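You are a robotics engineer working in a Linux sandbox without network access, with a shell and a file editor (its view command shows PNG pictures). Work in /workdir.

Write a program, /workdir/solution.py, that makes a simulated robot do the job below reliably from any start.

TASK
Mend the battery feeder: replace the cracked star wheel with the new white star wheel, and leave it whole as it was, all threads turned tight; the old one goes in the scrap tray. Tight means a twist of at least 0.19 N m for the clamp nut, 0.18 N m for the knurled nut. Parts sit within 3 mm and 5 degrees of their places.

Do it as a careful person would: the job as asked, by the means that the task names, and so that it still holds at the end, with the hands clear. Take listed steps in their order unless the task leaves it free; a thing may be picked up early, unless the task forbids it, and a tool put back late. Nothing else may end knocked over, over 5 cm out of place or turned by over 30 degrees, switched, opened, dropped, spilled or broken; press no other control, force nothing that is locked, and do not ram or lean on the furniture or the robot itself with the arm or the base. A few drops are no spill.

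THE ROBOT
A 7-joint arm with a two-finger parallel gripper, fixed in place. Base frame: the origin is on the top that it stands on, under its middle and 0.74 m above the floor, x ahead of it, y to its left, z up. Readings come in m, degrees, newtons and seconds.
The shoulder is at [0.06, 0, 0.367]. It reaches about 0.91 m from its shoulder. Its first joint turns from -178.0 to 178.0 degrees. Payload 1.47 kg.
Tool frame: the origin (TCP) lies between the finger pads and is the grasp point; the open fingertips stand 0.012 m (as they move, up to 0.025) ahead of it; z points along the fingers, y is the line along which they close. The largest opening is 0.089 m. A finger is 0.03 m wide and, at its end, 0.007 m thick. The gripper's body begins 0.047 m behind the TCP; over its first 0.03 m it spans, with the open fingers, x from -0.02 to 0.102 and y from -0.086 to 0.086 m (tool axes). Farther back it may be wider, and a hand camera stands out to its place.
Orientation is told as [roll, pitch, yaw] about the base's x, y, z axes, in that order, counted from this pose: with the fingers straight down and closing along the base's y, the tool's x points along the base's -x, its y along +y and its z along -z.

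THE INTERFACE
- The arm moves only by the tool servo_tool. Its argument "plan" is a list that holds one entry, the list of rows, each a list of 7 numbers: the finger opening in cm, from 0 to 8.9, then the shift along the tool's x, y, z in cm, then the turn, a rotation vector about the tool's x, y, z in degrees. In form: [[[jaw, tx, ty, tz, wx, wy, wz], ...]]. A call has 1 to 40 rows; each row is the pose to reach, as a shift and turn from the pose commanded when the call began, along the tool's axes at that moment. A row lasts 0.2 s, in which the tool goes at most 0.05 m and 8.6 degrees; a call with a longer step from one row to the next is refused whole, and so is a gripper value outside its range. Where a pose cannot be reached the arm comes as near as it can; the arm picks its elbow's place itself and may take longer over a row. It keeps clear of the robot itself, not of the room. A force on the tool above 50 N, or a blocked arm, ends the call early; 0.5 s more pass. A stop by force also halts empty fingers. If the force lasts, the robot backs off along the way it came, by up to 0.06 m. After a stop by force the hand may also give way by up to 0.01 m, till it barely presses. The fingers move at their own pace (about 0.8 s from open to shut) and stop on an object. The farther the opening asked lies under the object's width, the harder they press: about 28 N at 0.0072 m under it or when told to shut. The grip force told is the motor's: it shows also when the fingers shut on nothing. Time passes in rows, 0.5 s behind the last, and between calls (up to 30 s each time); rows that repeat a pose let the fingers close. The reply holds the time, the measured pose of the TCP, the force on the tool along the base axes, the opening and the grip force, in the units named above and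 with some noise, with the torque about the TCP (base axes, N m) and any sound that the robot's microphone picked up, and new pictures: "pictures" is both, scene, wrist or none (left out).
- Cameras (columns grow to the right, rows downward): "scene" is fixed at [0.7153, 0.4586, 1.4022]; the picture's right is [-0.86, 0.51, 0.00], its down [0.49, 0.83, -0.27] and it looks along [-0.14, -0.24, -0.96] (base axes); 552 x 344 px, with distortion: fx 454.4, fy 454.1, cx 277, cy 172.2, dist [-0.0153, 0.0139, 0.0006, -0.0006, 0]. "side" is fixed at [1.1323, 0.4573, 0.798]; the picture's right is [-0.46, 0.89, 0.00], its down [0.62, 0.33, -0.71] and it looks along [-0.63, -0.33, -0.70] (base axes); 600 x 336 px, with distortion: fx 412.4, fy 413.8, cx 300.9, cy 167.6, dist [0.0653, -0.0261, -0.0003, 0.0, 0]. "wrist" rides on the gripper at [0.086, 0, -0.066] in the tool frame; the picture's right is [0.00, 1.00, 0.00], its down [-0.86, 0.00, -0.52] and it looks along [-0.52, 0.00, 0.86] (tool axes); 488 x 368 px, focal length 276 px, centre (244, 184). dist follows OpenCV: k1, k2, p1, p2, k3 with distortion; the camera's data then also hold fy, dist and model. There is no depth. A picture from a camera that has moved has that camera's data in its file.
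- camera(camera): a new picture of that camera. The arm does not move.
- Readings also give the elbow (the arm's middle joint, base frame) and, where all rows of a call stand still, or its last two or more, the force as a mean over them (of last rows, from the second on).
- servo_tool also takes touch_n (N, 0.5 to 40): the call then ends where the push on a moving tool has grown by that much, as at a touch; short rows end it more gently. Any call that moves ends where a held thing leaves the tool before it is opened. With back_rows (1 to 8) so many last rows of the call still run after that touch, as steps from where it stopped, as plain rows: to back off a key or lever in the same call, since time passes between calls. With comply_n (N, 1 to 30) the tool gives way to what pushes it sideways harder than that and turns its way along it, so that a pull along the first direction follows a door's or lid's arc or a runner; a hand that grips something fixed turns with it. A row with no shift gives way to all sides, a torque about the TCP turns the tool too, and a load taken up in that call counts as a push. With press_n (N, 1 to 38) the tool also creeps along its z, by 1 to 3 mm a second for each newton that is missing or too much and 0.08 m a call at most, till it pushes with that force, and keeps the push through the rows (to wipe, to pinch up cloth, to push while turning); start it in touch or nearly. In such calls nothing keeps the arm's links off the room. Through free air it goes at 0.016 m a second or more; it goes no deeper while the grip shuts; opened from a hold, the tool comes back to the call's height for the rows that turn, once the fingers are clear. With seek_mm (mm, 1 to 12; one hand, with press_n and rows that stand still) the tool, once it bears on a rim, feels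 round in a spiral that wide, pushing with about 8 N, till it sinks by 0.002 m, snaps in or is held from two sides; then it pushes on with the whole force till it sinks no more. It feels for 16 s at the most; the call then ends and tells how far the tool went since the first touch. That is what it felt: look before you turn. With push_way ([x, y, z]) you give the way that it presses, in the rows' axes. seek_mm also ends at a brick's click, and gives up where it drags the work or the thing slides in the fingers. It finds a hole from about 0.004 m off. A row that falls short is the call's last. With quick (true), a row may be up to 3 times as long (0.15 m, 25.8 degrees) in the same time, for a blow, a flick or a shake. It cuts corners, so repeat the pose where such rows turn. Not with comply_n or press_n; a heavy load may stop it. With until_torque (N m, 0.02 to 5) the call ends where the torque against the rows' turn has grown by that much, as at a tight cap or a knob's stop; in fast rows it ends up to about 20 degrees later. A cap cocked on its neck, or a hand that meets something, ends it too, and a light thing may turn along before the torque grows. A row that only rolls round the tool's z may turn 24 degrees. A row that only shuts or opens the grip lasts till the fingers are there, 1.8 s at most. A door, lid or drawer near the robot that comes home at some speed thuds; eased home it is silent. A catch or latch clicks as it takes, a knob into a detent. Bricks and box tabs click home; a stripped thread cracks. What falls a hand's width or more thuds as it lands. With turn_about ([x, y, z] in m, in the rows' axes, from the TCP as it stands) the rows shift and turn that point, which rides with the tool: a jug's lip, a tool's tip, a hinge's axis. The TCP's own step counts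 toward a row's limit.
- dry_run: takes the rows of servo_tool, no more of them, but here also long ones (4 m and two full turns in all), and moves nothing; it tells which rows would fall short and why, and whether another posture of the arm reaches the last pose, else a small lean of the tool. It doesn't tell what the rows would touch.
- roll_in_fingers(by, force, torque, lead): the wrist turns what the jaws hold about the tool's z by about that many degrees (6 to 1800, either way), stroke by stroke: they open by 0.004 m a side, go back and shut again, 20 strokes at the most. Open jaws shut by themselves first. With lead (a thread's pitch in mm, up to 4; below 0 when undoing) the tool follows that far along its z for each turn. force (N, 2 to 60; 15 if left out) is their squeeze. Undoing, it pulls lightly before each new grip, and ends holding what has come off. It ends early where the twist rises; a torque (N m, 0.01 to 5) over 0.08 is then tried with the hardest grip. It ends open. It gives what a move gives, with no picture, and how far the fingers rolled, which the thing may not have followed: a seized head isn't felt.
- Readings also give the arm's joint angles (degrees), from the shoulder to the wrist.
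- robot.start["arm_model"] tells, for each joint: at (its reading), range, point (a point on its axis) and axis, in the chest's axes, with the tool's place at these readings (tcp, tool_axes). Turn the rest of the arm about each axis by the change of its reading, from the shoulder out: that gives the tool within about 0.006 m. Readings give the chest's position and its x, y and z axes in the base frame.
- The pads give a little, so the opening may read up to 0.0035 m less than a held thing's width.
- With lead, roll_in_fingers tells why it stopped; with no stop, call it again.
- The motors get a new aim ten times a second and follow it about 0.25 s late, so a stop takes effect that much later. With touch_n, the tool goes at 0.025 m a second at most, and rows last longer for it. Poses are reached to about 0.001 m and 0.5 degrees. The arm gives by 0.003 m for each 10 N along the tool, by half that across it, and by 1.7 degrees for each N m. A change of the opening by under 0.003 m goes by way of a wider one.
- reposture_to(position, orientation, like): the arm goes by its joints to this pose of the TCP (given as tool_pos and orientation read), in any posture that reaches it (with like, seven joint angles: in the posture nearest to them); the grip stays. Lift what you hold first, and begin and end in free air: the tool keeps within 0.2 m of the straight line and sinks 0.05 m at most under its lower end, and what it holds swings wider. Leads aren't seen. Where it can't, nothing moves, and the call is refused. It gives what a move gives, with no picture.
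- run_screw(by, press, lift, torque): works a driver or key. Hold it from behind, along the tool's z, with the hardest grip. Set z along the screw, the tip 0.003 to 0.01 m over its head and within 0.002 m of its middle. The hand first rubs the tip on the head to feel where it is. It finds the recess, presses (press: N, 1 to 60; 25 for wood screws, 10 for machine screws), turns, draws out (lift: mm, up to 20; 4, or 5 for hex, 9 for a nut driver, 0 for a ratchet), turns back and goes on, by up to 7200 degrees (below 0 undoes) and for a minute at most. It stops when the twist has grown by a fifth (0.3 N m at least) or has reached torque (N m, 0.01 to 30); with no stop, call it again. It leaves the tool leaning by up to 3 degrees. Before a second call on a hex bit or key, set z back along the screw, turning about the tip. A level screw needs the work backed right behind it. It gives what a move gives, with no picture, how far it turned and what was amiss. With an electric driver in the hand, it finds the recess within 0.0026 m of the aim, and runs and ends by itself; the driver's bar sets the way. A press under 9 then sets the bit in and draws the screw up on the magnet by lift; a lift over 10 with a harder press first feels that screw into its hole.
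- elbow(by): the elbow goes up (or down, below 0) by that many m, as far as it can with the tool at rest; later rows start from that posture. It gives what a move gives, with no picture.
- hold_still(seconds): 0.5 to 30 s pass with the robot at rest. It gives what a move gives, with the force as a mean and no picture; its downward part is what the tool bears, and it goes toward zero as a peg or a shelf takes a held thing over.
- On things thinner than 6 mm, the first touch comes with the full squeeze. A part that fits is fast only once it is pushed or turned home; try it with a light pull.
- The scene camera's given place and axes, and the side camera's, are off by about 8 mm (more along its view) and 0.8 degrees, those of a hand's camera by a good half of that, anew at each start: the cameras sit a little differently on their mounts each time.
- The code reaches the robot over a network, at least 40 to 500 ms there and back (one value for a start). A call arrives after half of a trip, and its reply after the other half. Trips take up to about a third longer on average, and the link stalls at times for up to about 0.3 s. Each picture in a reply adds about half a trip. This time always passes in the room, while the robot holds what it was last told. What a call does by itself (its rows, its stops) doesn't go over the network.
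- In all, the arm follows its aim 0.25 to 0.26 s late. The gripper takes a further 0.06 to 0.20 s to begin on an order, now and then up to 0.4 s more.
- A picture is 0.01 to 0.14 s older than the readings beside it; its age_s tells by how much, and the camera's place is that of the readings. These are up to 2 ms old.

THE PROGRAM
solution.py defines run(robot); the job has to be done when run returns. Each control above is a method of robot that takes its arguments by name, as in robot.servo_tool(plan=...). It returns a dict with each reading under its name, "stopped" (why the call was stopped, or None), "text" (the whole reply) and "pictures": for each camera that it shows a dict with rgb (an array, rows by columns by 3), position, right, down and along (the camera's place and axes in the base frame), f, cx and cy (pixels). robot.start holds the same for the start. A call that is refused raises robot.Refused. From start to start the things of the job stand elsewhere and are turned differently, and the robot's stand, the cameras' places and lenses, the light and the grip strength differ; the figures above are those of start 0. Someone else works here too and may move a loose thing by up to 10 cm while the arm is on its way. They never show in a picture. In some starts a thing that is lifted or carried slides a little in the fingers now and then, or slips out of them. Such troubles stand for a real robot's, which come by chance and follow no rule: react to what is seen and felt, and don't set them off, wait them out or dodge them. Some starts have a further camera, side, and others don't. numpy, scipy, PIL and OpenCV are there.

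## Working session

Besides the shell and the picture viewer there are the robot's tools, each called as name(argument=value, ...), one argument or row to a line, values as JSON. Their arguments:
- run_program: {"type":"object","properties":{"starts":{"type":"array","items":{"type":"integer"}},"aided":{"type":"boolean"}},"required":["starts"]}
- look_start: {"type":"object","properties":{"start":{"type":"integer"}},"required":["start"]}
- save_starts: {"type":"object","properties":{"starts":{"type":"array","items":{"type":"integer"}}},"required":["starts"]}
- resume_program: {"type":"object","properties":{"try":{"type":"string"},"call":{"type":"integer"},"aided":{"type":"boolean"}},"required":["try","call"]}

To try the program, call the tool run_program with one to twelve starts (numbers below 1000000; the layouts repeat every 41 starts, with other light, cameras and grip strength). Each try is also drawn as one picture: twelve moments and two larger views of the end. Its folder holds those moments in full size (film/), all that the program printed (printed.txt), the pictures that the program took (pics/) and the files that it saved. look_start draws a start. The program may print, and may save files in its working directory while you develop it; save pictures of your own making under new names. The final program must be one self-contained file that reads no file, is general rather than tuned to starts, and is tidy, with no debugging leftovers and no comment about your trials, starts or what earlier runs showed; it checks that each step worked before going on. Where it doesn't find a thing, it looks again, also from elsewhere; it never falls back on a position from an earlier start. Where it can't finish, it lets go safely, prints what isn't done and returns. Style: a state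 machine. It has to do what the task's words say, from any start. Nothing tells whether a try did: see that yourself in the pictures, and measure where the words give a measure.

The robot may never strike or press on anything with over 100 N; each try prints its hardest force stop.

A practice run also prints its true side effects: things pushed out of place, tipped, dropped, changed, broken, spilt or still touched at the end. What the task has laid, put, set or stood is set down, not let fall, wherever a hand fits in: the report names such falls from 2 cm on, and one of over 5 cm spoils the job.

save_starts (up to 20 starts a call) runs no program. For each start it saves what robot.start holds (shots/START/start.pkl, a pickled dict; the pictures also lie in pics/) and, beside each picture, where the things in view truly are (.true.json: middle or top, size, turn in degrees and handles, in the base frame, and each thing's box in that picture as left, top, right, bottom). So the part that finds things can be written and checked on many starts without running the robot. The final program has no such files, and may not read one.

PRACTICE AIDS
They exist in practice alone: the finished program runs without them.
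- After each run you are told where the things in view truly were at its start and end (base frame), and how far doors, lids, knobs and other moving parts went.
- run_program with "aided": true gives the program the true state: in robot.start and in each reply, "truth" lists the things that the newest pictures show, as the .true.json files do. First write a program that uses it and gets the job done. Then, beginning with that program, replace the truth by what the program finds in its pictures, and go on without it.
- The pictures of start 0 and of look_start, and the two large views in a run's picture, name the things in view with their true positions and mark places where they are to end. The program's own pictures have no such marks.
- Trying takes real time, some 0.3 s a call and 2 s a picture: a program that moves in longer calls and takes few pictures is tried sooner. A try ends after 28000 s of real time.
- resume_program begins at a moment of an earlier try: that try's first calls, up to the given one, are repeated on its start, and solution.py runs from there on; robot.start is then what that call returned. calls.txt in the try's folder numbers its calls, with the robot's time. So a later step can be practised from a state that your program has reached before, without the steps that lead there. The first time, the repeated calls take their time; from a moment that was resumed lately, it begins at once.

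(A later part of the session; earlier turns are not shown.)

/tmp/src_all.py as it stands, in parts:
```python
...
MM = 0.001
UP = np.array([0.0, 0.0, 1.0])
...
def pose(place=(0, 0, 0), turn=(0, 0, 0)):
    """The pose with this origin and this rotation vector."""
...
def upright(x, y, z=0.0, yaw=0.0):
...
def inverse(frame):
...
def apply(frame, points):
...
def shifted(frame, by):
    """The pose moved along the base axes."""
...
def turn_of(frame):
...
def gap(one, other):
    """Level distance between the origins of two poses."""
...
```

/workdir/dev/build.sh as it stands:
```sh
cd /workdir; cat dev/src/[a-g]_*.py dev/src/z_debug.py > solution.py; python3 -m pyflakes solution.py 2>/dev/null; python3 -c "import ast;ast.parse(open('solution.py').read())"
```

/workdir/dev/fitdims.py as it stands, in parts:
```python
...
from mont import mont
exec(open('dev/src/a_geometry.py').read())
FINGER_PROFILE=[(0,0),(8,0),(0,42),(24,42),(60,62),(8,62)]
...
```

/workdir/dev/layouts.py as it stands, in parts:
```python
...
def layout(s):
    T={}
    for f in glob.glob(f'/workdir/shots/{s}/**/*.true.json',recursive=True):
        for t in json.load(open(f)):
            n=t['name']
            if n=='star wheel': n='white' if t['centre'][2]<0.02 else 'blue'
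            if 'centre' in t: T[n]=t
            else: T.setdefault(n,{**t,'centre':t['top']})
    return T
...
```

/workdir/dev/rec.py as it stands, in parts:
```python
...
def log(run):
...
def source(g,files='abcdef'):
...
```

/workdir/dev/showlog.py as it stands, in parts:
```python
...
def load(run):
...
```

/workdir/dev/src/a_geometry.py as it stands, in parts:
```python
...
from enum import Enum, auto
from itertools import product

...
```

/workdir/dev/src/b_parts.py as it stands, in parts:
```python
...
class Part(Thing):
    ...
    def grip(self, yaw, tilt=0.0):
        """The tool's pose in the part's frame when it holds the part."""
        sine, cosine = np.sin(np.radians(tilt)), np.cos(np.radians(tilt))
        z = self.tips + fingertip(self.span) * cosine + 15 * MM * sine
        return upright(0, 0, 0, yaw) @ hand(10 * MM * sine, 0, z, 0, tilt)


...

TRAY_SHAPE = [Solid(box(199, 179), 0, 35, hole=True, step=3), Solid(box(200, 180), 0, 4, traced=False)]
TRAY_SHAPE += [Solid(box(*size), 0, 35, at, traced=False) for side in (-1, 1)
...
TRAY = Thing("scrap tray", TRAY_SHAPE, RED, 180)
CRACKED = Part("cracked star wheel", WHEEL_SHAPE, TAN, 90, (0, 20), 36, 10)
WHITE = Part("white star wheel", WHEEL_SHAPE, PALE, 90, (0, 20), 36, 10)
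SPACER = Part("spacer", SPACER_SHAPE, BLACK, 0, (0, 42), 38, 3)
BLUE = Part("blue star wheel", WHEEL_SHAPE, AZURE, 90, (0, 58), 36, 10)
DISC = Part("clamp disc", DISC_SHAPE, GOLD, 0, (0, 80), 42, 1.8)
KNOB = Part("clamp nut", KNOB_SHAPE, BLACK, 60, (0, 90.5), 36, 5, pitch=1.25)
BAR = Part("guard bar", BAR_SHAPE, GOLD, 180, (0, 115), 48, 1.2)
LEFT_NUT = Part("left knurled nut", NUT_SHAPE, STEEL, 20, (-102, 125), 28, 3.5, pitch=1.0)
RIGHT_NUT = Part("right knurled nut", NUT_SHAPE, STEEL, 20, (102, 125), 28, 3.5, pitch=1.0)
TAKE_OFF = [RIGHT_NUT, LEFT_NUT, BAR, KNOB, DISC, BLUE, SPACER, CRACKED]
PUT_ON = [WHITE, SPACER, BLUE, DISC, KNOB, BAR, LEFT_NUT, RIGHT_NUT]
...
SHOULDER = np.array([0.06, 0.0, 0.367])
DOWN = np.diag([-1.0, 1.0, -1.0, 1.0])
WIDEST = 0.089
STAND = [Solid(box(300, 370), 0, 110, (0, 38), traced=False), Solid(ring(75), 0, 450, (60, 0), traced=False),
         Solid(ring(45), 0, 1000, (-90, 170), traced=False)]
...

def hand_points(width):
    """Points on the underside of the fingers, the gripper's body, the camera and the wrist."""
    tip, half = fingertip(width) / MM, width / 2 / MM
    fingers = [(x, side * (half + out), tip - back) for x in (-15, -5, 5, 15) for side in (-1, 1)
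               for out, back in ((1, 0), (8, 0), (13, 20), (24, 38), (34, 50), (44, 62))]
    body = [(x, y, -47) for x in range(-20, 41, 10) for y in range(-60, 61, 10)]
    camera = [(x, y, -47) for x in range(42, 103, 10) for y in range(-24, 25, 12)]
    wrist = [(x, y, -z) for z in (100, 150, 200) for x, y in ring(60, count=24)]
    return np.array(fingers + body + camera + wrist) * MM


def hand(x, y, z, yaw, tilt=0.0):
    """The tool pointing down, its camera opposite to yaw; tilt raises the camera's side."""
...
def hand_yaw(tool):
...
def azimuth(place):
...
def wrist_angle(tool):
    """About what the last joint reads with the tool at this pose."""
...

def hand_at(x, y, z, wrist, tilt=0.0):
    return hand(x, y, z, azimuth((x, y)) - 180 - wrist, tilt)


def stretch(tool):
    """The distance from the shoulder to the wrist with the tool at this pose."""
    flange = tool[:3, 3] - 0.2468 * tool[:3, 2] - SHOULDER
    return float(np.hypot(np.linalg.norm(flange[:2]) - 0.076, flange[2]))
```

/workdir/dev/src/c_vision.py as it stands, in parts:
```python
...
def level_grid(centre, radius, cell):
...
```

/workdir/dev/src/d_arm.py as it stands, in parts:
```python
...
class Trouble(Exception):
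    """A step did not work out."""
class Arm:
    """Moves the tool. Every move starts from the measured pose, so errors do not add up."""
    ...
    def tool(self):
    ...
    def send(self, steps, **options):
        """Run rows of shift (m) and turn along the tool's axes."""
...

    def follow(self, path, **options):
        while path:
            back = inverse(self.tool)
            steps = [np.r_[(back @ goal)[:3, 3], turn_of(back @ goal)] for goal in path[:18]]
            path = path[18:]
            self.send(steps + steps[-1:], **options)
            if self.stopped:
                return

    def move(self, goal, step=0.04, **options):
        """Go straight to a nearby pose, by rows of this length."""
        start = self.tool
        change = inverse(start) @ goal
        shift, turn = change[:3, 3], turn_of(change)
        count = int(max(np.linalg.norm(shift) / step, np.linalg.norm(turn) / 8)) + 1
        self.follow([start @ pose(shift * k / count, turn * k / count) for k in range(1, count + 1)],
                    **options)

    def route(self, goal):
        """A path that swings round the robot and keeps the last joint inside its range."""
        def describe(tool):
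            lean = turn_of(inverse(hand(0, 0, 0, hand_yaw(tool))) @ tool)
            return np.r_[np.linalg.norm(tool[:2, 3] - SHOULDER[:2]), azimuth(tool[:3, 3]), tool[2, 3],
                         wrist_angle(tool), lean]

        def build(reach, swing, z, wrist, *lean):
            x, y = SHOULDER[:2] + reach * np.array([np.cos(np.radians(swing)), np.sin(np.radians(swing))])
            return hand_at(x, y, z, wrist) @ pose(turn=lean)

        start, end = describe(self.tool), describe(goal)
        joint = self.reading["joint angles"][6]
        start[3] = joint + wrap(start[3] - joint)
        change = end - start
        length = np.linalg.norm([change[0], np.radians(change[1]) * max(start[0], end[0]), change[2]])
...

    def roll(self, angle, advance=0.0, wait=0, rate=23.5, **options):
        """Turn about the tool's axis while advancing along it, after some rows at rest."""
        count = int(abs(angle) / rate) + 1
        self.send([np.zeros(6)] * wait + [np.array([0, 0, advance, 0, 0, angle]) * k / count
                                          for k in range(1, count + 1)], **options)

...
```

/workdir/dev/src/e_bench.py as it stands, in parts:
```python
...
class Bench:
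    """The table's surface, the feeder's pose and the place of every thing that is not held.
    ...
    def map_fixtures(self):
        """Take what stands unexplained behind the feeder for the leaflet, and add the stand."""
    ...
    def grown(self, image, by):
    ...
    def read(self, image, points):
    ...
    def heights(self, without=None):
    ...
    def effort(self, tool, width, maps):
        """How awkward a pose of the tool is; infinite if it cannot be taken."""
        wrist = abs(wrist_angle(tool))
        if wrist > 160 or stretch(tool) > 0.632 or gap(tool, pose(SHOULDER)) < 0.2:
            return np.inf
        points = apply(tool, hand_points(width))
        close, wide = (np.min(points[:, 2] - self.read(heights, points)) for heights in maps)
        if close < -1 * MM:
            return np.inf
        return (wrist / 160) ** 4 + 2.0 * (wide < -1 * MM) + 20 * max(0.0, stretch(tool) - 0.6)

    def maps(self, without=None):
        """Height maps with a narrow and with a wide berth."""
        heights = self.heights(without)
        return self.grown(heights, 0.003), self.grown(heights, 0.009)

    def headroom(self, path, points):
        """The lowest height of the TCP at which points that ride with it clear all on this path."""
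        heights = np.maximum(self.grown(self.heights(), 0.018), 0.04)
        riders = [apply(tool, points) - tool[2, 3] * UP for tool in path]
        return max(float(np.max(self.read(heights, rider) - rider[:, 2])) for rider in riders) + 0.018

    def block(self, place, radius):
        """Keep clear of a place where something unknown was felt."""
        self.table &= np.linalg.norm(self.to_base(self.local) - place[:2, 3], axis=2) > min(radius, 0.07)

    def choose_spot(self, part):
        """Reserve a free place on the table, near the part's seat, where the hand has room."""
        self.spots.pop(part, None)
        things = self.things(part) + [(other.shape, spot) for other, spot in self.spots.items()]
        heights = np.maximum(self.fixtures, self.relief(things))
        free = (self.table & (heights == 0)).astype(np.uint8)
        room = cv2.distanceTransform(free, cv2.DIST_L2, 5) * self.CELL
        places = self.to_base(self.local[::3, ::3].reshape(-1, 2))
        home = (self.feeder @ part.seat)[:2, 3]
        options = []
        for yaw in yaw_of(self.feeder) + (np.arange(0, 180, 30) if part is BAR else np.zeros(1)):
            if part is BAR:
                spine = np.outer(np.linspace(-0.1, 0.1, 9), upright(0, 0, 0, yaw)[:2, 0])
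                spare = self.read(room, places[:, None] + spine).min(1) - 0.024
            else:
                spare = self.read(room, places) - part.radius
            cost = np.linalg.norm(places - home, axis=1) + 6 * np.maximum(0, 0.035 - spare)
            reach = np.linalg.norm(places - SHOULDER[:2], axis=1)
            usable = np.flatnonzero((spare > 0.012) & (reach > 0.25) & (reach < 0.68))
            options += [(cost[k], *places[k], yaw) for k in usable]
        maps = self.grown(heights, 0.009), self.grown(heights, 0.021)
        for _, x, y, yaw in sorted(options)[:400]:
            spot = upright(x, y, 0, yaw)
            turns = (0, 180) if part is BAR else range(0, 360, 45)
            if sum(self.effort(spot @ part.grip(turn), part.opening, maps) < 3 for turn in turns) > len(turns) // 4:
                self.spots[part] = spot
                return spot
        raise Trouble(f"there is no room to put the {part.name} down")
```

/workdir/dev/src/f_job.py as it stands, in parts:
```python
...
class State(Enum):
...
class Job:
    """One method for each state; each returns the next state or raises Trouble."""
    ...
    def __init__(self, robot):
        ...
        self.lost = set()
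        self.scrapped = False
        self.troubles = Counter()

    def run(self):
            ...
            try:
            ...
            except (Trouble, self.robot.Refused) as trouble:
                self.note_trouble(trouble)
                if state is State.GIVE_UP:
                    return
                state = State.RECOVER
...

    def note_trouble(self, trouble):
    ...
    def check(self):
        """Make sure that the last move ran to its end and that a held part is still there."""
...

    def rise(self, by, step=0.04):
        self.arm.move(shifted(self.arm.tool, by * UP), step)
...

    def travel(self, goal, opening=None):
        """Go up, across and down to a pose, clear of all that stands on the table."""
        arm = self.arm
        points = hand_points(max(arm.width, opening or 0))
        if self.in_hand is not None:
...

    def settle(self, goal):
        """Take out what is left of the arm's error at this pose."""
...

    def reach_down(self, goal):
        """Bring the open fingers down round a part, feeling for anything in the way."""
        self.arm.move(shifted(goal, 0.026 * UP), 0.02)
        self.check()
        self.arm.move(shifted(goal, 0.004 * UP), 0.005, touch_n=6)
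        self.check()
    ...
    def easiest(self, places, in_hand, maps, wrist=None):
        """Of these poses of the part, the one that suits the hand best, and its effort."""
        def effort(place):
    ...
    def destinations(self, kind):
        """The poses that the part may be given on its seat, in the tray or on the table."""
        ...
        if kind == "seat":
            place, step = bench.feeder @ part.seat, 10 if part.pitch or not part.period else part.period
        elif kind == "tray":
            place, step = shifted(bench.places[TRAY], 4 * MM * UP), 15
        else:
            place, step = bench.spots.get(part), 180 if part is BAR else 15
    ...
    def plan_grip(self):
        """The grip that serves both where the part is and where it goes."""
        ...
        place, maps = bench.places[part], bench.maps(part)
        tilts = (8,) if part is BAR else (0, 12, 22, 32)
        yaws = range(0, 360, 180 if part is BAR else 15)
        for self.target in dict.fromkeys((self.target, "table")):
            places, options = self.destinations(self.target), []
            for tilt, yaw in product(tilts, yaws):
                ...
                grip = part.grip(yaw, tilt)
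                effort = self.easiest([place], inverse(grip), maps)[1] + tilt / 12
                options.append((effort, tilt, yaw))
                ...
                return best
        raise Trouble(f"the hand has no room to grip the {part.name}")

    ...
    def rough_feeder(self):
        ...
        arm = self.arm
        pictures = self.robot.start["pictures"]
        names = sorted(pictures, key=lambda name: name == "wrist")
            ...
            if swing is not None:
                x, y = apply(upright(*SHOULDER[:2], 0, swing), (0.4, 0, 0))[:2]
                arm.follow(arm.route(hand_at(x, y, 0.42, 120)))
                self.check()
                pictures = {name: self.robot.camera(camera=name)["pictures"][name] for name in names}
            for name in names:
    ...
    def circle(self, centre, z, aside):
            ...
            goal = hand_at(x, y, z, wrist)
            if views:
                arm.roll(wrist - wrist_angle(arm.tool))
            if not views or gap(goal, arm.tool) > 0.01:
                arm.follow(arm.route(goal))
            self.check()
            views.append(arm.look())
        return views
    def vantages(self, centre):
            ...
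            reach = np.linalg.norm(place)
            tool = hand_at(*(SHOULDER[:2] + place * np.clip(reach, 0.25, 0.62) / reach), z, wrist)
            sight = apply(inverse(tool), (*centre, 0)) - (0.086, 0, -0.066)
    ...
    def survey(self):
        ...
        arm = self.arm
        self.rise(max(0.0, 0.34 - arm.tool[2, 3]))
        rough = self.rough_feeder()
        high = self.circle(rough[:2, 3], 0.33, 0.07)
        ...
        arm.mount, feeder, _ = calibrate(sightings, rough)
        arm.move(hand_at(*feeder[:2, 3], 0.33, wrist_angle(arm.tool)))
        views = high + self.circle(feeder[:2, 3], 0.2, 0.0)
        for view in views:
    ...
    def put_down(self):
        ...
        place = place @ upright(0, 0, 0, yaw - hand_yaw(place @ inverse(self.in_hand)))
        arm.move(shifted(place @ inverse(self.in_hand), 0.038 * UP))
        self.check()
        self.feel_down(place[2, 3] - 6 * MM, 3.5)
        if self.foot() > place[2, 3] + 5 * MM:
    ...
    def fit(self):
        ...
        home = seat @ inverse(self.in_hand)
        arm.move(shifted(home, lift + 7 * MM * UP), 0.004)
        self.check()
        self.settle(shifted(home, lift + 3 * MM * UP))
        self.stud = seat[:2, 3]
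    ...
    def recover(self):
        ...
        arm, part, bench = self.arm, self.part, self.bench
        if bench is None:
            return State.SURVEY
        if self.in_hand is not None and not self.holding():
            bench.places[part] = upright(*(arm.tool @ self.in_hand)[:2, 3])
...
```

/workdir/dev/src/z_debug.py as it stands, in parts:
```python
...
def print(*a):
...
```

```bash
cd /workdir; sed -i "s/for t in json.load(open(f)):/d=json.load(open(f))\n        for t in (d if isinstance(d,list) else d['things']):/" dev/layouts.py; python3 dev/layouts.py
```

```text
0 robot [0.44, 0.13] yaw 180 r feeder 0.459 white 0.254 [0.24, -0.03] tray 0.732
1 robot [0.49, 0.23] yaw 180 r feeder 0.541 white 0.317 [0.18, 0.16] tray 0.794
2 robot [0.49, 0.28] yaw 180 r feeder 0.564 white 0.254 [0.31, 0.1] tray 0.805
3 robot [0.46, 0.19] yaw 135 r feeder 0.494 white 0.194 [0.29, 0.09] tray 0.755
4 robot [0.51, 0.22] yaw -135 r feeder 0.554 white 0.293 [0.22, 0.16] tray 0.81
5 robot [-0.51, 0.12] yaw -45 r feeder 0.522 white 0.781 [0.27, 0.13] tray 0.222
6 robot [0.51, 0.32] yaw -135 r feeder 0.601 white 0.4 [0.25, 0.02] tray 0.834
7 robot [0.49, 0.23] yaw 180 r feeder 0.541 white 0.325 [0.17, 0.15] tray 0.794
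8 robot [0.51, 0.32] yaw -135 r feeder 0.601 white 0.376 [0.26, 0.04] tray 0.834
9 robot [0.51, 0.32] yaw -135 r feeder 0.601 white 0.387 [0.24, 0.04] tray 0.834
10 robot [0.44, 0.13] yaw 180 r feeder 0.459 white 0.298 [0.22, -0.07] tray 0.732
11 robot [0.34, 0.23] yaw 180 r feeder 0.41 white 0.354 [0.23, -0.1] tray 0.648
12 robot [0.49, 0.28] yaw 180 r feeder 0.564 white 0.438 [0.24, -0.08] tray 0.805
13 robot [0.46, 0.27] yaw -135 r feeder 0.532 white 0.319 [0.22, 0.06] tray 0.772
14 robot [0.49, 0.28] yaw 180 r feeder 0.564 white 0.442 [0.23, -0.07] tray 0.805
15 robot [0.49, 0.18] yaw 180 r feeder 0.522 white 0.254 [0.27, 0.06] tray 0.786
16 robot [0.51, 0.27] yaw -135 r feeder 0.576 white 0.458 [0.22, -0.08] tray 0.82
17 robot [0.51, 0.22] yaw -135 r feeder 0.554 white 0.377 [0.23, -0.03] tray 0.81
18 robot [0.41, 0.22] yaw -135 r feeder 0.465 white 0.3 [0.25, -0.03] tray 0.712
19 robot [0.39, 0.28] yaw 180 r feeder 0.48 white 0.337 [0.2, 0.01] tray 0.709
20 robot [0.39, 0.13] yaw 180 r feeder 0.411 white 0.165 [0.24, 0.07] tray 0.682
21 robot [0.49, 0.13] yaw 180 r feeder 0.507 white 0.215 [0.28, 0.11] tray 0.782
22 robot [0.49, 0.28] yaw 180 r feeder 0.564 white 0.401 [0.25, -0.04] tray 0.805
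23 robot [0.46, 0.22] yaw -135 r feeder 0.509 white 0.362 [0.23, -0.06] tray 0.762
24 robot [0.51, 0.04] yaw 135 r feeder 0.509 white 0.257 [0.25, 0.04] tray 0.799
25 robot [0.39, 0.18] yaw 180 r feeder 0.43 white 0.339 [0.2, -0.1] tray 0.687
26 robot [0.46, 0.24] yaw 135 r feeder 0.516 white 0.214 [0.26, 0.16] tray 0.764
27 robot [0.51, 0.17] yaw -135 r feeder 0.536 white 0.316 [0.22, 0.03] tray 0.803
28 robot [0.46, 0.22] yaw -135 r feeder 0.509 white 0.324 [0.26, -0.03] tray 0.762
29 robot [0.51, 0.32] yaw -135 r feeder 0.601 white 0.355 [0.26, 0.06] tray 0.834
30 robot [0.41, 0.24] yaw 135 r feeder 0.472 white 0.25 [0.25, 0.05] tray 0.716
31 robot [0.51, 0.22] yaw -135 r feeder 0.554 white 0.357 [0.24, -0.01] tray 0.81
32 robot [0.39, 0.28] yaw 180 r feeder 0.48 white 0.221 [0.2, 0.16] tray 0.709
33 robot [0.51, 0.22] yaw -135 r feeder 0.554 white 0.33 [0.18, 0.17] tray 0.81
34 robot [0.51, 0.22] yaw -135 r feeder 0.554 white 0.341 [0.22, 0.03] tray 0.81
35 robot [0.41, 0.27] yaw -135 r feeder 0.49 white 0.284 [0.14, 0.17] tray 0.723
36 robot [-0.51, 0.12] yaw -45 r feeder 0.522 white 0.814 [0.3, -0.01] tray 0.222
37 robot [0.39, 0.28] yaw 180 r feeder 0.48 white 0.296 [0.3, -0.0] tray 0.709
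38 robot [0.51, 0.32] yaw -135 r feeder 0.601 white 0.419 [0.12, 0.17] tray 0.834
39 robot [-0.51, 0.12] yaw -45 r feeder 0.522 white 0.807 [0.3, 0.13] tray 0.222
```

```bash
cd /workdir; python3 - <<'E'
p='dev/src/b_parts.py'; s=open(p).read()
def rep(a,b):
    global s
    assert s.count(a)==1,(s.count(a),a)
    s=s.replace(a,b)
rep("15 * MM * sine\n","15 * MM * abs(sine)\n")
rep("""WIDEST = 0.089
""","""LINKS = np.array([[0.0525, 0, 0.293], [-0.0775, 0, 0.3425], [-0.076, 0, 0.2468]])    # upper arm to TCP
WIDEST = 0.089
""")
a=s.index("def stretch(tool):")
s=s[:a]+'''def tool_at(joints):
    """The tool's pose at these joint angles."""
    result = pose(SHOULDER)
    for link, axes, angles in zip(LINKS, ("ZYZ", "Y", "ZY"), (joints[:3], joints[3], joints[4:6])):
        result = result @ pose(turn=Rotation.from_euler(axes, angles, True).as_rotvec(True)) @ pose(link)
    return result @ upright(0, 0, 0, joints[6] + 180)


def posture(tool):
    """The joint angles that give this pose with the elbow straight up, or None if out of reach."""
    upper, fore = np.linalg.norm(LINKS[:2], axis=1)
    slants = np.arctan2(LINKS[:2, 0], LINKS[:2, 2])
    along = tool[:3, 2]
    flange = tool[:3, 3] - LINKS[2, 2] * along - SHOULDER
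    hinge = np.array([-flange[1], flange[0], 0])
    for _ in range(4):
        offset = np.cross(hinge, along)
        offset /= np.linalg.norm(offset)
        wrist = flange - LINKS[2, 0] * offset
        level, span = np.hypot(*wrist[:2]), np.linalg.norm(wrist)
        if not fore - upper < span < fore + upper:
            return None
        bend = np.arccos((span ** 2 - upper ** 2 - fore ** 2) / (2 * upper * fore))
        lift = np.arctan2(level, wrist[2]) - np.arctan2(fore * np.sin(bend), upper + fore * np.cos(bend))
        pitch = lift + bend - slants[1]
        normal = np.array([-wrist[1], wrist[0], 0]) / level
        forearm = np.r_[np.sin(pitch) * wrist[:2] / level, np.cos(pitch)]
        hinge = np.cross(forearm, along)
        hinge *= np.copysign(1, hinge @ normal) / (np.linalg.norm(hinge) + 1e-9)

    def angle(start, end, axis):
        return np.arctan2(np.cross(start, end) @ axis, start @ end)

    return np.degrees([np.arctan2(wrist[1], wrist[0]), lift - slants[0], 0, pitch - lift + slants[0],
                       angle(normal, hinge, forearm), angle(forearm, along, hinge),
                       angle(-offset, tool[:3, 0], along)])
'''
open(p,'w').write(s)
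E
cat > /tmp/a.py <<'E'
import sys,time; sys.path.insert(0,'dev')
import rec; rec.source(globals(),'abcd')
np.set_printoptions(suppress=True,linewidth=150)
for run in ('015_start9','015_start3'):
  L=rec.log(run)
  for i in (0,30,100,222,227,240):
    r=L[i][2]; T=Arm(type('R',(),{'start':r})).tool; F=tool_at(r['joint angles']); E=inverse(T)@F
    t=time.time(); q=posture(T); t=time.time()-t
    E2=None if q is None else inverse(T)@tool_at(q)
    print(np.round(E[:3,3]*1000,1),np.round(turn_of(E),1),r['joint angles'],None if q is None else (np.round(q),np.round(E2[:3,3]*1000,1),np.round(turn_of(E2),1)),round(t*1000,1))
for r in (0.165,0.22,0.3,0.5,0.7,0.8,0.83):
  for w in (0,45,90):
    for t in (-22,0,12,32):
        T=hand_at(0.06+r,0,0.04,w,t); q=posture(T)
        if q is not None: E=inverse(T)@tool_at(q); print(r,w,t,np.round(q),np.round(np.linalg.norm(E[:3,3])*1000,1),np.round(np.linalg.norm(turn_of(E)),1))
E
python3 /tmp/a.py
```

```text
[ 0.2 -0.2  0.4] [ 0.   0.1 -0. ] [24.5, 2.9, 9.2, 114.4, -0.5, 62.8, -146.1] (array([  34.,    3.,    0.,  114.,   -0.,   63., -146.]), array([-0.,  0., -0.]), array([-0., -0., -0.])) 0.9
[-0.  -0.4  0.1] [0. 0. 0.] [37.7, 34.3, 49.3, 115.2, -36.0, 46.8, -125.7] (array([  84.,   23.,    0.,  117.,   -0.,   40., -150.]), array([-0., -0., -0.]), array([-0., -0.,  0.])) 0.9
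[-0.4 -0.2  0.1] [ 0.  -0.1  0. ] [33.1, 25.3, 26.4, 133.5, -24.1, 25.3, -53.8] (array([ 62.,  22.,   0., 134.,   2.,  23., -73.]), array([ 0., -0., -0.]), array([-0.,  0., -0.])) 0.9
[ 0.1  0.3 -0.4] [ 0.  -0.  -0.1] [29.1, 62.0, 45.3, 99.7, -13.6, 30.8, -82.6] (array([  69.,   48.,    0.,   96.,   51.,   42., -123.]), array([ 0.7,  0.4, -0. ]), array([-0. , -0. , -0.6])) 0.8
[-0.1 -0.3  0.1] [-0.   0.  -0.1] [61.5, 79.7, 1.6, 41.3, -5.6, 27.0, 5.5] (array([62., 80.,  0., 41., -3., 27.,  5.]), array([ 0.,  0., -0.]), array([0., 0., 0.])) 0.8
[-0.6 -0.4  0.4] [ 0.  -0.1  0. ] [76.4, 27.3, 10.0, 143.0, -25.4, 11.0, 5.4] (array([ 91.,  26.,   0., 144.,  -1.,   9., -13.]), array([-0.,  0., -0.]), array([-0.,  0.,  0.])) 0.8
[ 0.  -0.2  0.2] [-0.  -0.   0.1] [-103.7, -46.2, 63.3, 120.5, 40.3, 85.9, 126.8] (array([-19., -14.,   0., 124.,   0.,  70., 161.]), array([-0., -0., -0.]), array([ 0., -0.,  0.])) 1.9
[-0.2  0.1 -0.3] [ 0.  -0.  -0.1] [-112.9, -62.6, 92.1, 136.4, 71.5, 69.0, 117.2] (array([-17.,   6.,   0., 143.,  -0.,  31., 166.]), array([ 0., -0., -0.]), array([ 0., -0.,  0.])) 1.8
[-0.5 -0.1  0.1] [-0.  -0.  -0.1] [-126.1, -57.7, 93.9, 123.6, 67.2, 62.5, -20.2] (array([-22.,  11.,   0., 129.,  -5.,  33.,  27.]), array([ 0. ,  0.1, -0. ]), array([0. , 0. , 0.1])) 1.7
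[ 0.   0.2 -0.6] [-0.   0.1 -0. ] [-175.5, -83.9, 89.4, 70.9, 93.9, 84.9, -51.4] (array([-35.,  46.,   0.,  76.,   6.,  47., -23.]), array([ 0., -0., -0.]), array([-0.,  0., -0.])) 1.8
[-0.1  0.6 -0.2] [-0.  -0.   0.1] [-175.1, -93.3, 90.7, 71.5, 102.5, 80.7, -52.1] (array([-35.,  54.,   0.,  76.,   7.,  38., -24.]), array([ 0., -0., -0.]), array([-0.,  0., -0.])) 1.8
[-0.1 -0.2  0.1] [-0. -0. -0.] [-52.6, -96.3, 73.8, 160.4, 88.4, 97.6, -71.6] (array([ 25., -24.,   0., 168.,   7.,  25., -23.]), array([ 0.7, -1.6, -0. ]), array([-0. ,  0. , -1.3])) 4.4
0.165 0 -22 [  0.  13.   0. 168.  -0.  21.   0.] 0.0 0.0
0.165 0 0 [  0.  15.   0. 184.   0. -19.  -0.] 0.0 0.0
0.165 0 12 [ -0.  38.   0. 186.  -0. -56.  -0.] 0.0 0.0
0.165 0 32 [ -0.  13.   0. 183.  -0. -48. 180.] 152.0 180.0
0.165 45 -22 [ -4.  13.   0. 169.  43.  21.  -3.] 0.2 0.1
0.165 45 0 [  0.  15.   0. 184.   0. -19.  45.] 0.0 0.0
0.165 45 12 [ 31.  28.   0. 185.  19. -38.  48.] 15.9 12.0
0.165 45 32 [ 79.  46.   0. 180.  47. -37.  76.] 16.2 12.2
0.165 90 -22 [ -8.  11.   0. 172. -89. -22.   1.] 151.3 169.0
0.165 90 0 [  0.  15.   0. 184.   0. -19.  90.] 0.0 0.0
0.165 90 12 [ 34.  18.   0. 180.  41. -15.  83.] 0.8 0.6
0.165 90 32 [  21.   15.    0.  168.  -74.   31. -173.] 1.7 1.3
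0.22 0 -22 [  0.  17.   0. 158.  -0.  27.  -0.] 0.0 0.0
0.22 0 0 [  0.  15.   0. 175.   0. -10.  -0.] 0.0 0.0
0.22 0 12 [ -0.  26.   0. 180.  -0. -38.  -0.] 0.0 0.0
0.22 0 32 [ -0.  65.   0. 176.  -0. -93.  -0.] 0.0 0.0
0.22 45 -22 [ -5.  16.   0. 160.  35.  25.   6.] 0.1 0.1
0.22 45 0 [  0.  15.   0. 175.   0. -10.  45.] 0.0 0.0
0.22 45 12 [ 20.  22.   0. 178.  24. -27.  42.] 1.3 1.0
0.22 45 32 [ 51.  42.   0. 175.  48. -45.  58.] 0.4 0.3
0.22 90 -22 [ -6.  15.   0. 162.  78.  22.   1.] 6.7 5.0
0.22 90 0 [  0.  15.   0. 175.   0. -10.  90.] 0.0 0.0
0.22 90 12 [ -4.  13.   0. 169.  77. -12. 152.] 144.0 142.6
0.22 90 32 [ 17.  18.   0. 160. -71.  33. 178.] 1.8 1.3
0.3 0 -22 [  0.  24.   0. 143.  -0.  35.  -0.] 0.0 0.0
0.3 0 0 [  0.  18.   0. 161.   0.   1.  -0.] 0.0 0.0
0.3 0 12 [ -0.  23.   0. 168.  -0. -23.  -0.] 0.0 0.0
0.3 0 32 [ -0.  47.   0. 170.  -0. -69.  -0.] 0.0 0.0
0.3 45 -22 [ -6.  23.   0. 146.  27.  32.  14.] 0.1 0.1
0.3 45 0 [  0.  18.   0. 161.   0.   1.  45.] 0.0 0.0
0.3 45 12 [ 19.  23.   0. 162.  45. -15.  20.] 0.0 0.0
0.3 45 32 [ 36.  39.   0. 163.  54. -40.  33.] 0.0 0.0
0.3 90 -22 [ -5.  20.   0. 151.  66.  24.  18.] 4.3 3.2
0.3 90 0 [  0.  18.   0. 161.   0.   1.  90.] 0.0 0.0
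0.3 90 12 [ -4.  20.   0. 152. -59.  14. 159.] 18.9 14.3
0.3 90 32 [ 14.  23.   0. 148. -64.  35. 167.] 1.5 1.1
0.5 0 -22 [ 0. 48.  0. 95. -0. 59. -0.] 0.0 0.0
0.5 0 0 [  0.  37.   0. 120.   0.  23.  -0.] 0.0 0.0
0.5 0 12 [  0.  35.   0. 130.   0.   3.  -0.] 0.0 0.0
0.5 0 32 [ -0.  41.   0. 140.  -0. -33.  -0.] 0.0 0.0
0.5 45 -22 [ -5.  45.   0. 101.  18.  52.  27.] 0.0 0.0
0.5 45 0 [  0.  37.   0. 120.   0.  23.  45.] 0.0 0.0
0.5 45 12 [ -1.  36.   0. 124. -36.  14.  83.] 5.4 4.1
0.5 45 32 [  4.  37.   0. 120. -89.  23. 150.] 22.6 17.1
0.5 90 -22 [ -6.  39.   0. 115.  40.  35.  49.] 0.5 0.4
0.5 90 0 [  0.  37.   0. 120.   0.  23.  90.] 0.0 0.0
0.5 90 12 [  2.  37.   0. 118. -27.  28. 117.] 0.3 0.2
0.5 90 32 [ 10.  42.   0. 111. -48.  45. 141.] 0.5 0.4
0.7 0 0 [ 0. 72.  0. 51.  0. 57. -0.] 0.0 0.0
0.7 0 12 [-0. 61.  0. 75.  0. 31. -0.] 0.0 0.0
0.7 0 32 [-0. 58.  0. 94. -0. -4.  0.] 0.0 0.0
0.7 45 0 [ 0. 72.  0. 51.  0. 57. 45.] 0.0 0.0
0.7 45 12 [  2.  64.   0.  69. -14.  40.  57.] 0.1 0.0
0.7 45 32 [  3.  60.   0.  79. -55.  29.  97.] 3.5 2.7
0.7 90 -22 [-6. 76.  0. 44. 24. 64. 72.] 0.1 0.0
0.7 90 0 [ 0. 72.  0. 51.  0. 57. 90.] 0.0 0.0
0.7 90 12 [  3.  73.   0.  49. -14.  59. 101.] 0.0 0.0
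0.7 90 32 [ 10.  84.   0.  32. -33.  73. 112.] 0.2 0.1
0.8 0 32 [ 0. 78.  0. 54.  0. 16. -0.] 0.0 0.0
```

```bash
cd /workdir; python3 - <<'E'
def edit(p,pairs):
    s=open(p).read()
    for a,b in pairs:
        if isinstance(a,tuple):
            i=s.index(a[0]); j=s.index(a[1],i); s=s[:i]+b+s[j:]
        else:
            assert s.count(a)==1,(s.count(a),a)
            s=s.replace(a,b)
    open(p,'w').write(s)
open('dev/ed.py','w').write('''def edit(p,pairs):
    p='/workdir/dev/src/'+p
    s=open(p).read()
    for a,b in pairs:
        if isinstance(a,tuple):
            assert s.count(a[0])==1,(s.count(a[0]),a[0])
            i=s.index(a[0]); j=s.index(a[1],i) if a[1] else len(s); s=s[:i]+b+s[j:]
        else:
            assert s.count(a)==1,(s.count(a),a)
            s=s.replace(a,b)
    open(p,'w').write(s)
''')
edit('dev/src/b_parts.py',[
("""        hinge *= np.copysign(1, hinge @ normal) / (np.linalg.norm(hinge) + 1e-9)
""","""        hinge = np.copysign(1, hinge @ normal) * hinge + 0.04 * normal
        hinge /= np.linalg.norm(hinge)
"""),
("""    return np.degrees([np.arctan2(wrist[1], wrist[0]), lift - slants[0], 0, pitch - lift + slants[0],
                       angle(normal, hinge, forearm), angle(forearm, along, hinge),
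                       angle(-offset, tool[:3, 0], along)])
""","""    if np.linalg.norm(np.cross(hinge, along) - offset) > 0.2:
        return None
    return np.degrees([np.arctan2(wrist[1], wrist[0]), lift - slants[0], 0, pitch - lift + slants[0],
                       angle(normal, hinge, forearm), angle(forearm, along, hinge),
                       angle(-offset, tool[:3, 0], along)])
"""),
("""def hand_at(x, y, z, wrist, tilt=0.0):
    return hand(x, y, z, azimuth((x, y)) - 180 - wrist, tilt)
""","""def hand_at(x, y, z, wrist):
    return hand(x, y, z, azimuth((x, y)) - 180 - wrist)


def polar(reach, swing):
    \"\"\"The level place at this distance and bearing from the shoulder.\"\"\"
    return apply(upright(*SHOULDER[:2], 0, swing), (reach, 0, 0))[:2]
"""),
])
edit('dev/src/d_arm.py',[
(("    def follow(self, path","    def roll(self"),'''    def move(self, goal, step=0.04, **options):
        """Go straight to a nearby pose, by rows of this length."""
        change = inverse(self.tool) @ goal
        whole = np.r_[change[:3, 3], turn_of(change)]
        count = min(39, int(max(np.linalg.norm(whole[:3]) / step, np.linalg.norm(whole[3:]) / 8)) + 1)
        self.send([whole * k / count for k in range(1, count + 1)] + [whole], **options)

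    def joints_for(self, goal):
        joints = posture(goal)
        if joints is None:
            raise Trouble("the place is out of reach")
        return joints

    def sweep(self, goal):
        """The poses that the tool passes in a swing to the goal."""
        return [tool_at(joints) for joints in np.linspace(self.reading["joint angles"], self.joints_for(goal), 30)]

    def swing(self, goal):
        """Go by the joints to a pose, which also brings the elbow back up."""
        turn = Rotation.from_matrix((goal @ DOWN)[:3, :3]).as_euler("xyz", degrees=True)
        self.reading = self.robot.reposture_to(position=goal[:3, 3].tolist(), orientation=turn.tolist(),
                                               like=self.joints_for(goal).tolist())

'''),
])
edit('dev/src/e_bench.py',[
(("        wrist = abs(wrist_angle(tool))","    def maps("),'''        joints = posture(tool)
        if joints is None:
            return np.inf
        bend, twist, wrist = joints[3], abs(joints[4]), abs(joints[6])
        if not 36 < bend < 174 or twist > 70 or wrist > 160:
            return np.inf
        points = apply(tool, hand_points(width))
        close, wide = (np.min(points[:, 2] - self.read(heights, points)) for heights in maps)
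        if close < -1 * MM:
            return np.inf
        strain = max(0.0, 60 - bend) / 15 + max(0.0, bend - 167) / 5 + (twist / 50) ** 2 + (wrist / 160) ** 4
        return strain + 2.0 * (wide < -1 * MM)

'''),
(("    def headroom(","    def block("),'''    def ceiling(self, points):
        """The heights that points have to keep in passing."""
        return np.maximum(self.read(self.grown(self.heights(), 0.018), points), 0.04) + 0.018

'''),
("(reach > 0.25) & (reach < 0.68)","(reach > 0.27) & (reach < 0.68)"),
])
edit('dev/src/f_job.py',[
(("    def rise(self","    def settle("),'''    def go(self, goal, step=0.04):
        self.arm.move(goal, step)
        self.check()
        if np.linalg.norm(self.arm.tool[:3, 3] - goal[:3, 3]) > 6 * MM:
            raise Trouble("the arm falls short")

    def rise(self, by, step=0.04):
        self.go(shifted(self.arm.tool, by * UP), step)

    def headroom(self, goal, points):
        """How high both ends of a swing must be for points that ride with the tool to clear all."""
        path = self.arm.sweep(goal)
        levels = np.linspace(path[0][2, 3], path[-1][2, 3], len(path))
        riders = np.array([apply(tool, points) - level * UP for tool, level in zip(path, levels)])
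        ceiling = self.bench.ceiling(riders) if self.bench else Bench.LEAFLET_TOP + 0.02
        return float(np.max(ceiling - riders[..., 2]))

    def travel(self, goal, opening=None):
        """Go up, across and down to a pose, clear of all that stands on the table."""
        arm = self.arm
        points = hand_points(max(arm.width, opening or 0))
        if self.in_hand is not None:
            rim = self.part.shape[0].points
            points = np.vstack([points, apply(self.in_hand, np.c_[rim, np.zeros(len(rim))]), self.in_hand[:3, 3]])
        hover = goal
        for _ in range(3):
            height = self.headroom(hover, points)
            hover = shifted(goal, max(0.0, height - goal[2, 3]) * UP)
            if arm.tool[2, 3] < height - 4 * MM:
                self.rise(height - arm.tool[2, 3])
        arm.swing(hover)
        self.check()
        if opening is not None:
            arm.jaw = opening
        if np.linalg.norm(arm.tool[:3, 3] - goal[:3, 3]) > 3 * MM:
            self.go(goal, 0.025)

    def stand_back(self):
        """Go straight to a high, roomy place and sort the arm's posture out there."""
        arm = self.arm
        self.arm.move(shifted(arm.tool, max(0.0, 0.34 - arm.tool[2, 3]) * UP))
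        x, y = polar(0.5, azimuth(arm.tool[:3, 3]))
        self.go(hand(x, y, 0.38, hand_yaw(arm.tool)))
        self.travel(hand_at(x, y, 0.38, np.clip(arm.reading["joint angles"][6], -120, 120)))

'''),
("""        self.arm.move(shifted(goal, 0.026 * UP), 0.02)
        self.check()
""","""        self.go(shifted(goal, 0.026 * UP), 0.02)
"""),
("tilts = (8,) if part is BAR else (0, 12, 22, 32)","tilts = (8,) if part is BAR else (0, 12, -12, 22, -22, 32, 42)"),
("[1] + tilt / 12","[1] + abs(tilt) / 12"),
("""            place, step = shifted(bench.places[TRAY], 4 * MM * UP), 15
""","""            tray = bench.places[TRAY]
            reach = gap(tray, pose(SHOULDER))
            reach += np.clip(np.clip(reach, 0.235, 0.815) - reach, -0.01, 0.01)
            place, step = upright(*polar(reach, azimuth(tray[:3, 3])), TRAY_FLOOR), 15
"""),
("""                x, y = apply(upright(*SHOULDER[:2], 0, swing), (0.4, 0, 0))[:2]
                arm.follow(arm.route(hand_at(x, y, 0.42, 120)))
                self.check()
""","""                self.travel(hand_at(*polar(0.42, swing), 0.42, 120))
"""),
("""        arm = self.arm
        pictures = self.robot.start""","""        pictures = self.robot.start"""),
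("""            if views:
                arm.roll(wrist - wrist_angle(arm.tool))
            if not views or gap(goal, arm.tool) > 0.01:
                arm.follow(arm.route(goal))
            self.check()
""","""            if aside:
                self.travel(goal, WIDEST)
            elif views:
                arm.roll(wrist - wrist_angle(arm.tool))
                self.check()
            else:
                self.go(goal)
"""),
("np.clip(reach, 0.25, 0.62)","np.clip(reach, 0.3, 0.62)"),
("""        self.rise(max(0.0, 0.34 - arm.tool[2, 3]))
        rough""","""        rough"""),
("""        arm.move(hand_at(*feeder[:2, 3], 0.33, wrist_angle(arm.tool)))
""","""        self.go(hand_at(*feeder[:2, 3], 0.33, wrist_angle(arm.tool)))
"""),
("""        arm.move(shifted(place @ inverse(self.in_hand), 0.038 * UP))
        self.check()
""","""        self.go(shifted(place @ inverse(self.in_hand), 0.038 * UP))
"""),
("""        arm.move(shifted(home, lift + 7 * MM * UP), 0.004)
        self.check()
""","""        self.go(shifted(home, lift + 7 * MM * UP), 0.004)
"""),
("""                self.note_trouble(trouble)
""","""                self.note_trouble(trouble)
                self.cramped = isinstance(trouble, self.robot.Refused)
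"""),
("""        self.scrapped = False
""","""        self.scrapped = self.cramped = False
"""),
("""        if bench is None:
            return State.SURVEY
""","""        if self.cramped:
            self.stand_back()
        if bench is None:
            return State.SURVEY
"""),
])
edit('dev/src/b_parts.py',[("TRAY_SHAPE = [","TRAY_FLOOR = 4 * MM\nTRAY_SHAPE = [")])
E
sh dev/build.sh; cat > /tmp/a.py <<'E'
# offline check of the planner on the survey logs / true layouts
import sys,time,pickle,zlib; sys.path.insert(0,'dev')
import rec; rec.source(globals())
from layouts import layout
for s in range(40):
    T=layout(s); b=T['guard bar']; F=upright(*b['centre'][:2],0,b['yaw'])
    if apply(inverse(F),T['scrap tray']['centre'])[0]>0: F=F@upright(0,0,0,180)
    B=Bench.__new__(Bench); B.feeder=F; B.local=level_grid((0,0),B.HALF*B.CELL,B.CELL)
    x,y=B.local[...,0],B.local[...,1]
    B.table=(y>-0.22)&(y<0.48)&~((abs(x)<0.19)&(y>0.14)); B.places={p:F@p.seat for p in TAKE_OFF}; B.fitted=set(TAKE_OFF); B.spots={}
    B.places[TRAY]=upright(*T['scrap tray']['centre'][:2],0,b['yaw']); B.places[WHITE]=upright(*T['white']['centre'][:2],0,T['white']['yaw'])
    B.fixtures=np.zeros(B.table.shape,np.float32); B.map_fixtures()
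    st=pickle.load(open(f'/workdir/shots/{s}/start.pkl','rb'))
    J=Job(type('R',(),{'start':st})); J.bench=B; t0=time.time()
    for part in (BAR, BLUE, DISC, KNOB, SPACER, RIGHT_NUT, LEFT_NUT): B.choose_spot(part)
    out=[]
    for part,target in [(p,'tray' if p is CRACKED else 'table') for p in TAKE_OFF]+[(p,'seat') for p in PUT_ON]:
        J.part,J.target=part,target
        g=J.plan_grip(); tilt=np.degrees(np.arcsin(g[2,0]))
        e0=B.effort(B.places[part]@g,part.opening,B.maps(part))
        pl,e=J.easiest(J.destinations(J.target),inverse(g),B.maps(part)); B.places[part]=pl
        if (abs(tilt)>1 and part is not BAR) or J.target!=target or max(e,e0)>2: out.append(f'{part.name[:7]}>{J.target} t{tilt:.0f} e{e0:.1f}/{e:.1f}')
    print(s,round(time.time()-t0,1),out)
E
python3 /tmp/a.py
```

```text
Still running in the background as job /tmp/bash_jobs.1000/054691eb969c (pid 3614).
```

```bash
cat /tmp/bash_jobs.1000/054691eb969c/stdout /tmp/bash_jobs.1000/054691eb969c/stderr; ps aux | grep a.py | head -3
```

```text
agent     3644  0.0  0.0   4320  2656 ?        S    01:47   0:00 grep a.py
```

```bash
kill -- -$(cat /tmp/bash_jobs.1000/054691eb969c/pid); cd /workdir; cat > /tmp/e.py <<'E'
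import sys; sys.path.insert(0,'dev')
from ed import edit
edit('f_job.py',[
("bench.feeder @ part.seat, 10 if part.pitch","bench.feeder @ part.seat, 15 if part.pitch"),
(("            places, options = self.destinations(self.target), []","        raise Trouble(f\"the hand has no room to grip"),'''            places = self.destinations(self.target)
            best, least, there = None, np.inf, {}
            for tilt, yaw in product(tilts, yaws):
                if abs(tilt) / 12 > least or tilt and part.pitch and self.target == "seat":
                    continue
                grip, kind = part.grip(yaw, tilt), (tilt, yaw % (360 // len(places)))
                effort = self.easiest([place], inverse(grip), maps)[1] + abs(tilt) / 12
                if effort < least and kind not in there:
                    there[kind] = self.easiest(places, inverse(grip), maps)[1]
                if effort + there.get(kind, 0) < least:
                    best, least = grip, effort + there[kind]
            if best is not None:
                return best
'''),
])
edit('b_parts.py',[("def hand_points(width):","@cache\ndef hand_points(width):")])
edit('a_geometry.py',[("from itertools","from functools import cache\nfrom itertools")])
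E
python3 /tmp/e.py; sh dev/build.sh; sed -i 's/^for s in range(40):/for s in range(int(sys.argv[1]),40,2):/' /tmp/a.py; cp /tmp/a.py dev/evalplan.py; (timeout 500 python3 -u dev/evalplan.py 0 > /tmp/o0 2>&1 &  timeout 500 python3 -u dev/evalplan.py 1 > /tmp/o1 2>&1; wait); cat /tmp/o0 /tmp/o1 | sort -n
```

```text
0 6.0 ['cracked>tray t12 e0.6/0.3']
1 6.5 ['cracked>tray t22 e0.2/1.7']
2 6.2 ['cracked>tray t32 e0.4/0.8']
3 7.2 ['cracked>tray t22 e0.1/0.4', 'white s>seat t-12 e0.7/0.4']
4 6.1 ['cracked>tray t32 e0.9/0.8']
5 8.6 ['white s>seat t22 e0.5/0.9']
6 7.0 ['cracked>tray t32 e0.5/1.7']
7 5.9 ['cracked>tray t22 e0.2/1.7']
8 9.0 ['cracked>tray t32 e0.5/1.6']
9 10.1 ['cracked>tray t32 e0.5/1.8']
10 6.3 ['cracked>tray t12 e0.6/0.4']
11 7.5 []
12 7.7 ['cracked>tray t32 e0.4/0.7']
13 8.3 ['cracked>tray t22 e0.0/0.4']
14 6.7 ['cracked>tray t32 e0.4/0.7']
15 11.5 ['cracked>tray t22 e0.4/1.1']
16 8.2 ['cracked>tray t32 e0.7/1.1']
17 9.7 ['cracked>tray t32 e0.9/1.0']
18 7.0 ['cracked>tray t12 e0.0/0.1']
19 6.9 []
20 5.9 ['white s>seat t-22 e0.1/0.3']
21 8.1 ['cracked>tray t22 e0.8/0.9', 'white s>seat t-12 e0.0/0.3']
22 8.4 ['cracked>tray t32 e0.4/0.8']
23 10.3 ['cracked>tray t22 e0.0/0.2']
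24 10.0 ['cracked>tray t32 e1.0/0.4']
25 6.5 []
26 6.1 ['cracked>tray t22 e0.0/0.4', 'white s>seat t-12 e2.1/0.5']
27 7.7 ['cracked>tray t32 e1.0/0.7']
28 6.8 ['cracked>tray t22 e0.0/0.3']
29 8.7 ['cracked>tray t32 e0.5/1.6']
30 9.1 ['cracked>tray t12 e0.0/0.4']
31 6.5 ['cracked>tray t32 e0.9/0.9']
32 5.7 ['white s>seat t-22 e2.7/0.4']
33 5.4 ['cracked>tray t32 e0.9/0.9', 'white s>seat t0 e2.2/0.1']
34 8.5 ['cracked>tray t32 e0.9/1.0']
35 6.9 ['cracked>tray t12 e0.0/0.2', 'white s>seat t12 e2.7/0.6']
36 10.8 ['white s>seat t32 e1.0/1.1']
37 7.2 []
38 6.0 ['cracked>tray t32 e0.5/1.8', 'white s>seat t-12 e0.5/0.3']
39 7.8 ['cracked>tray t-12 e0.1/0.2', 'white s>seat t32 e0.5/1.1']
```

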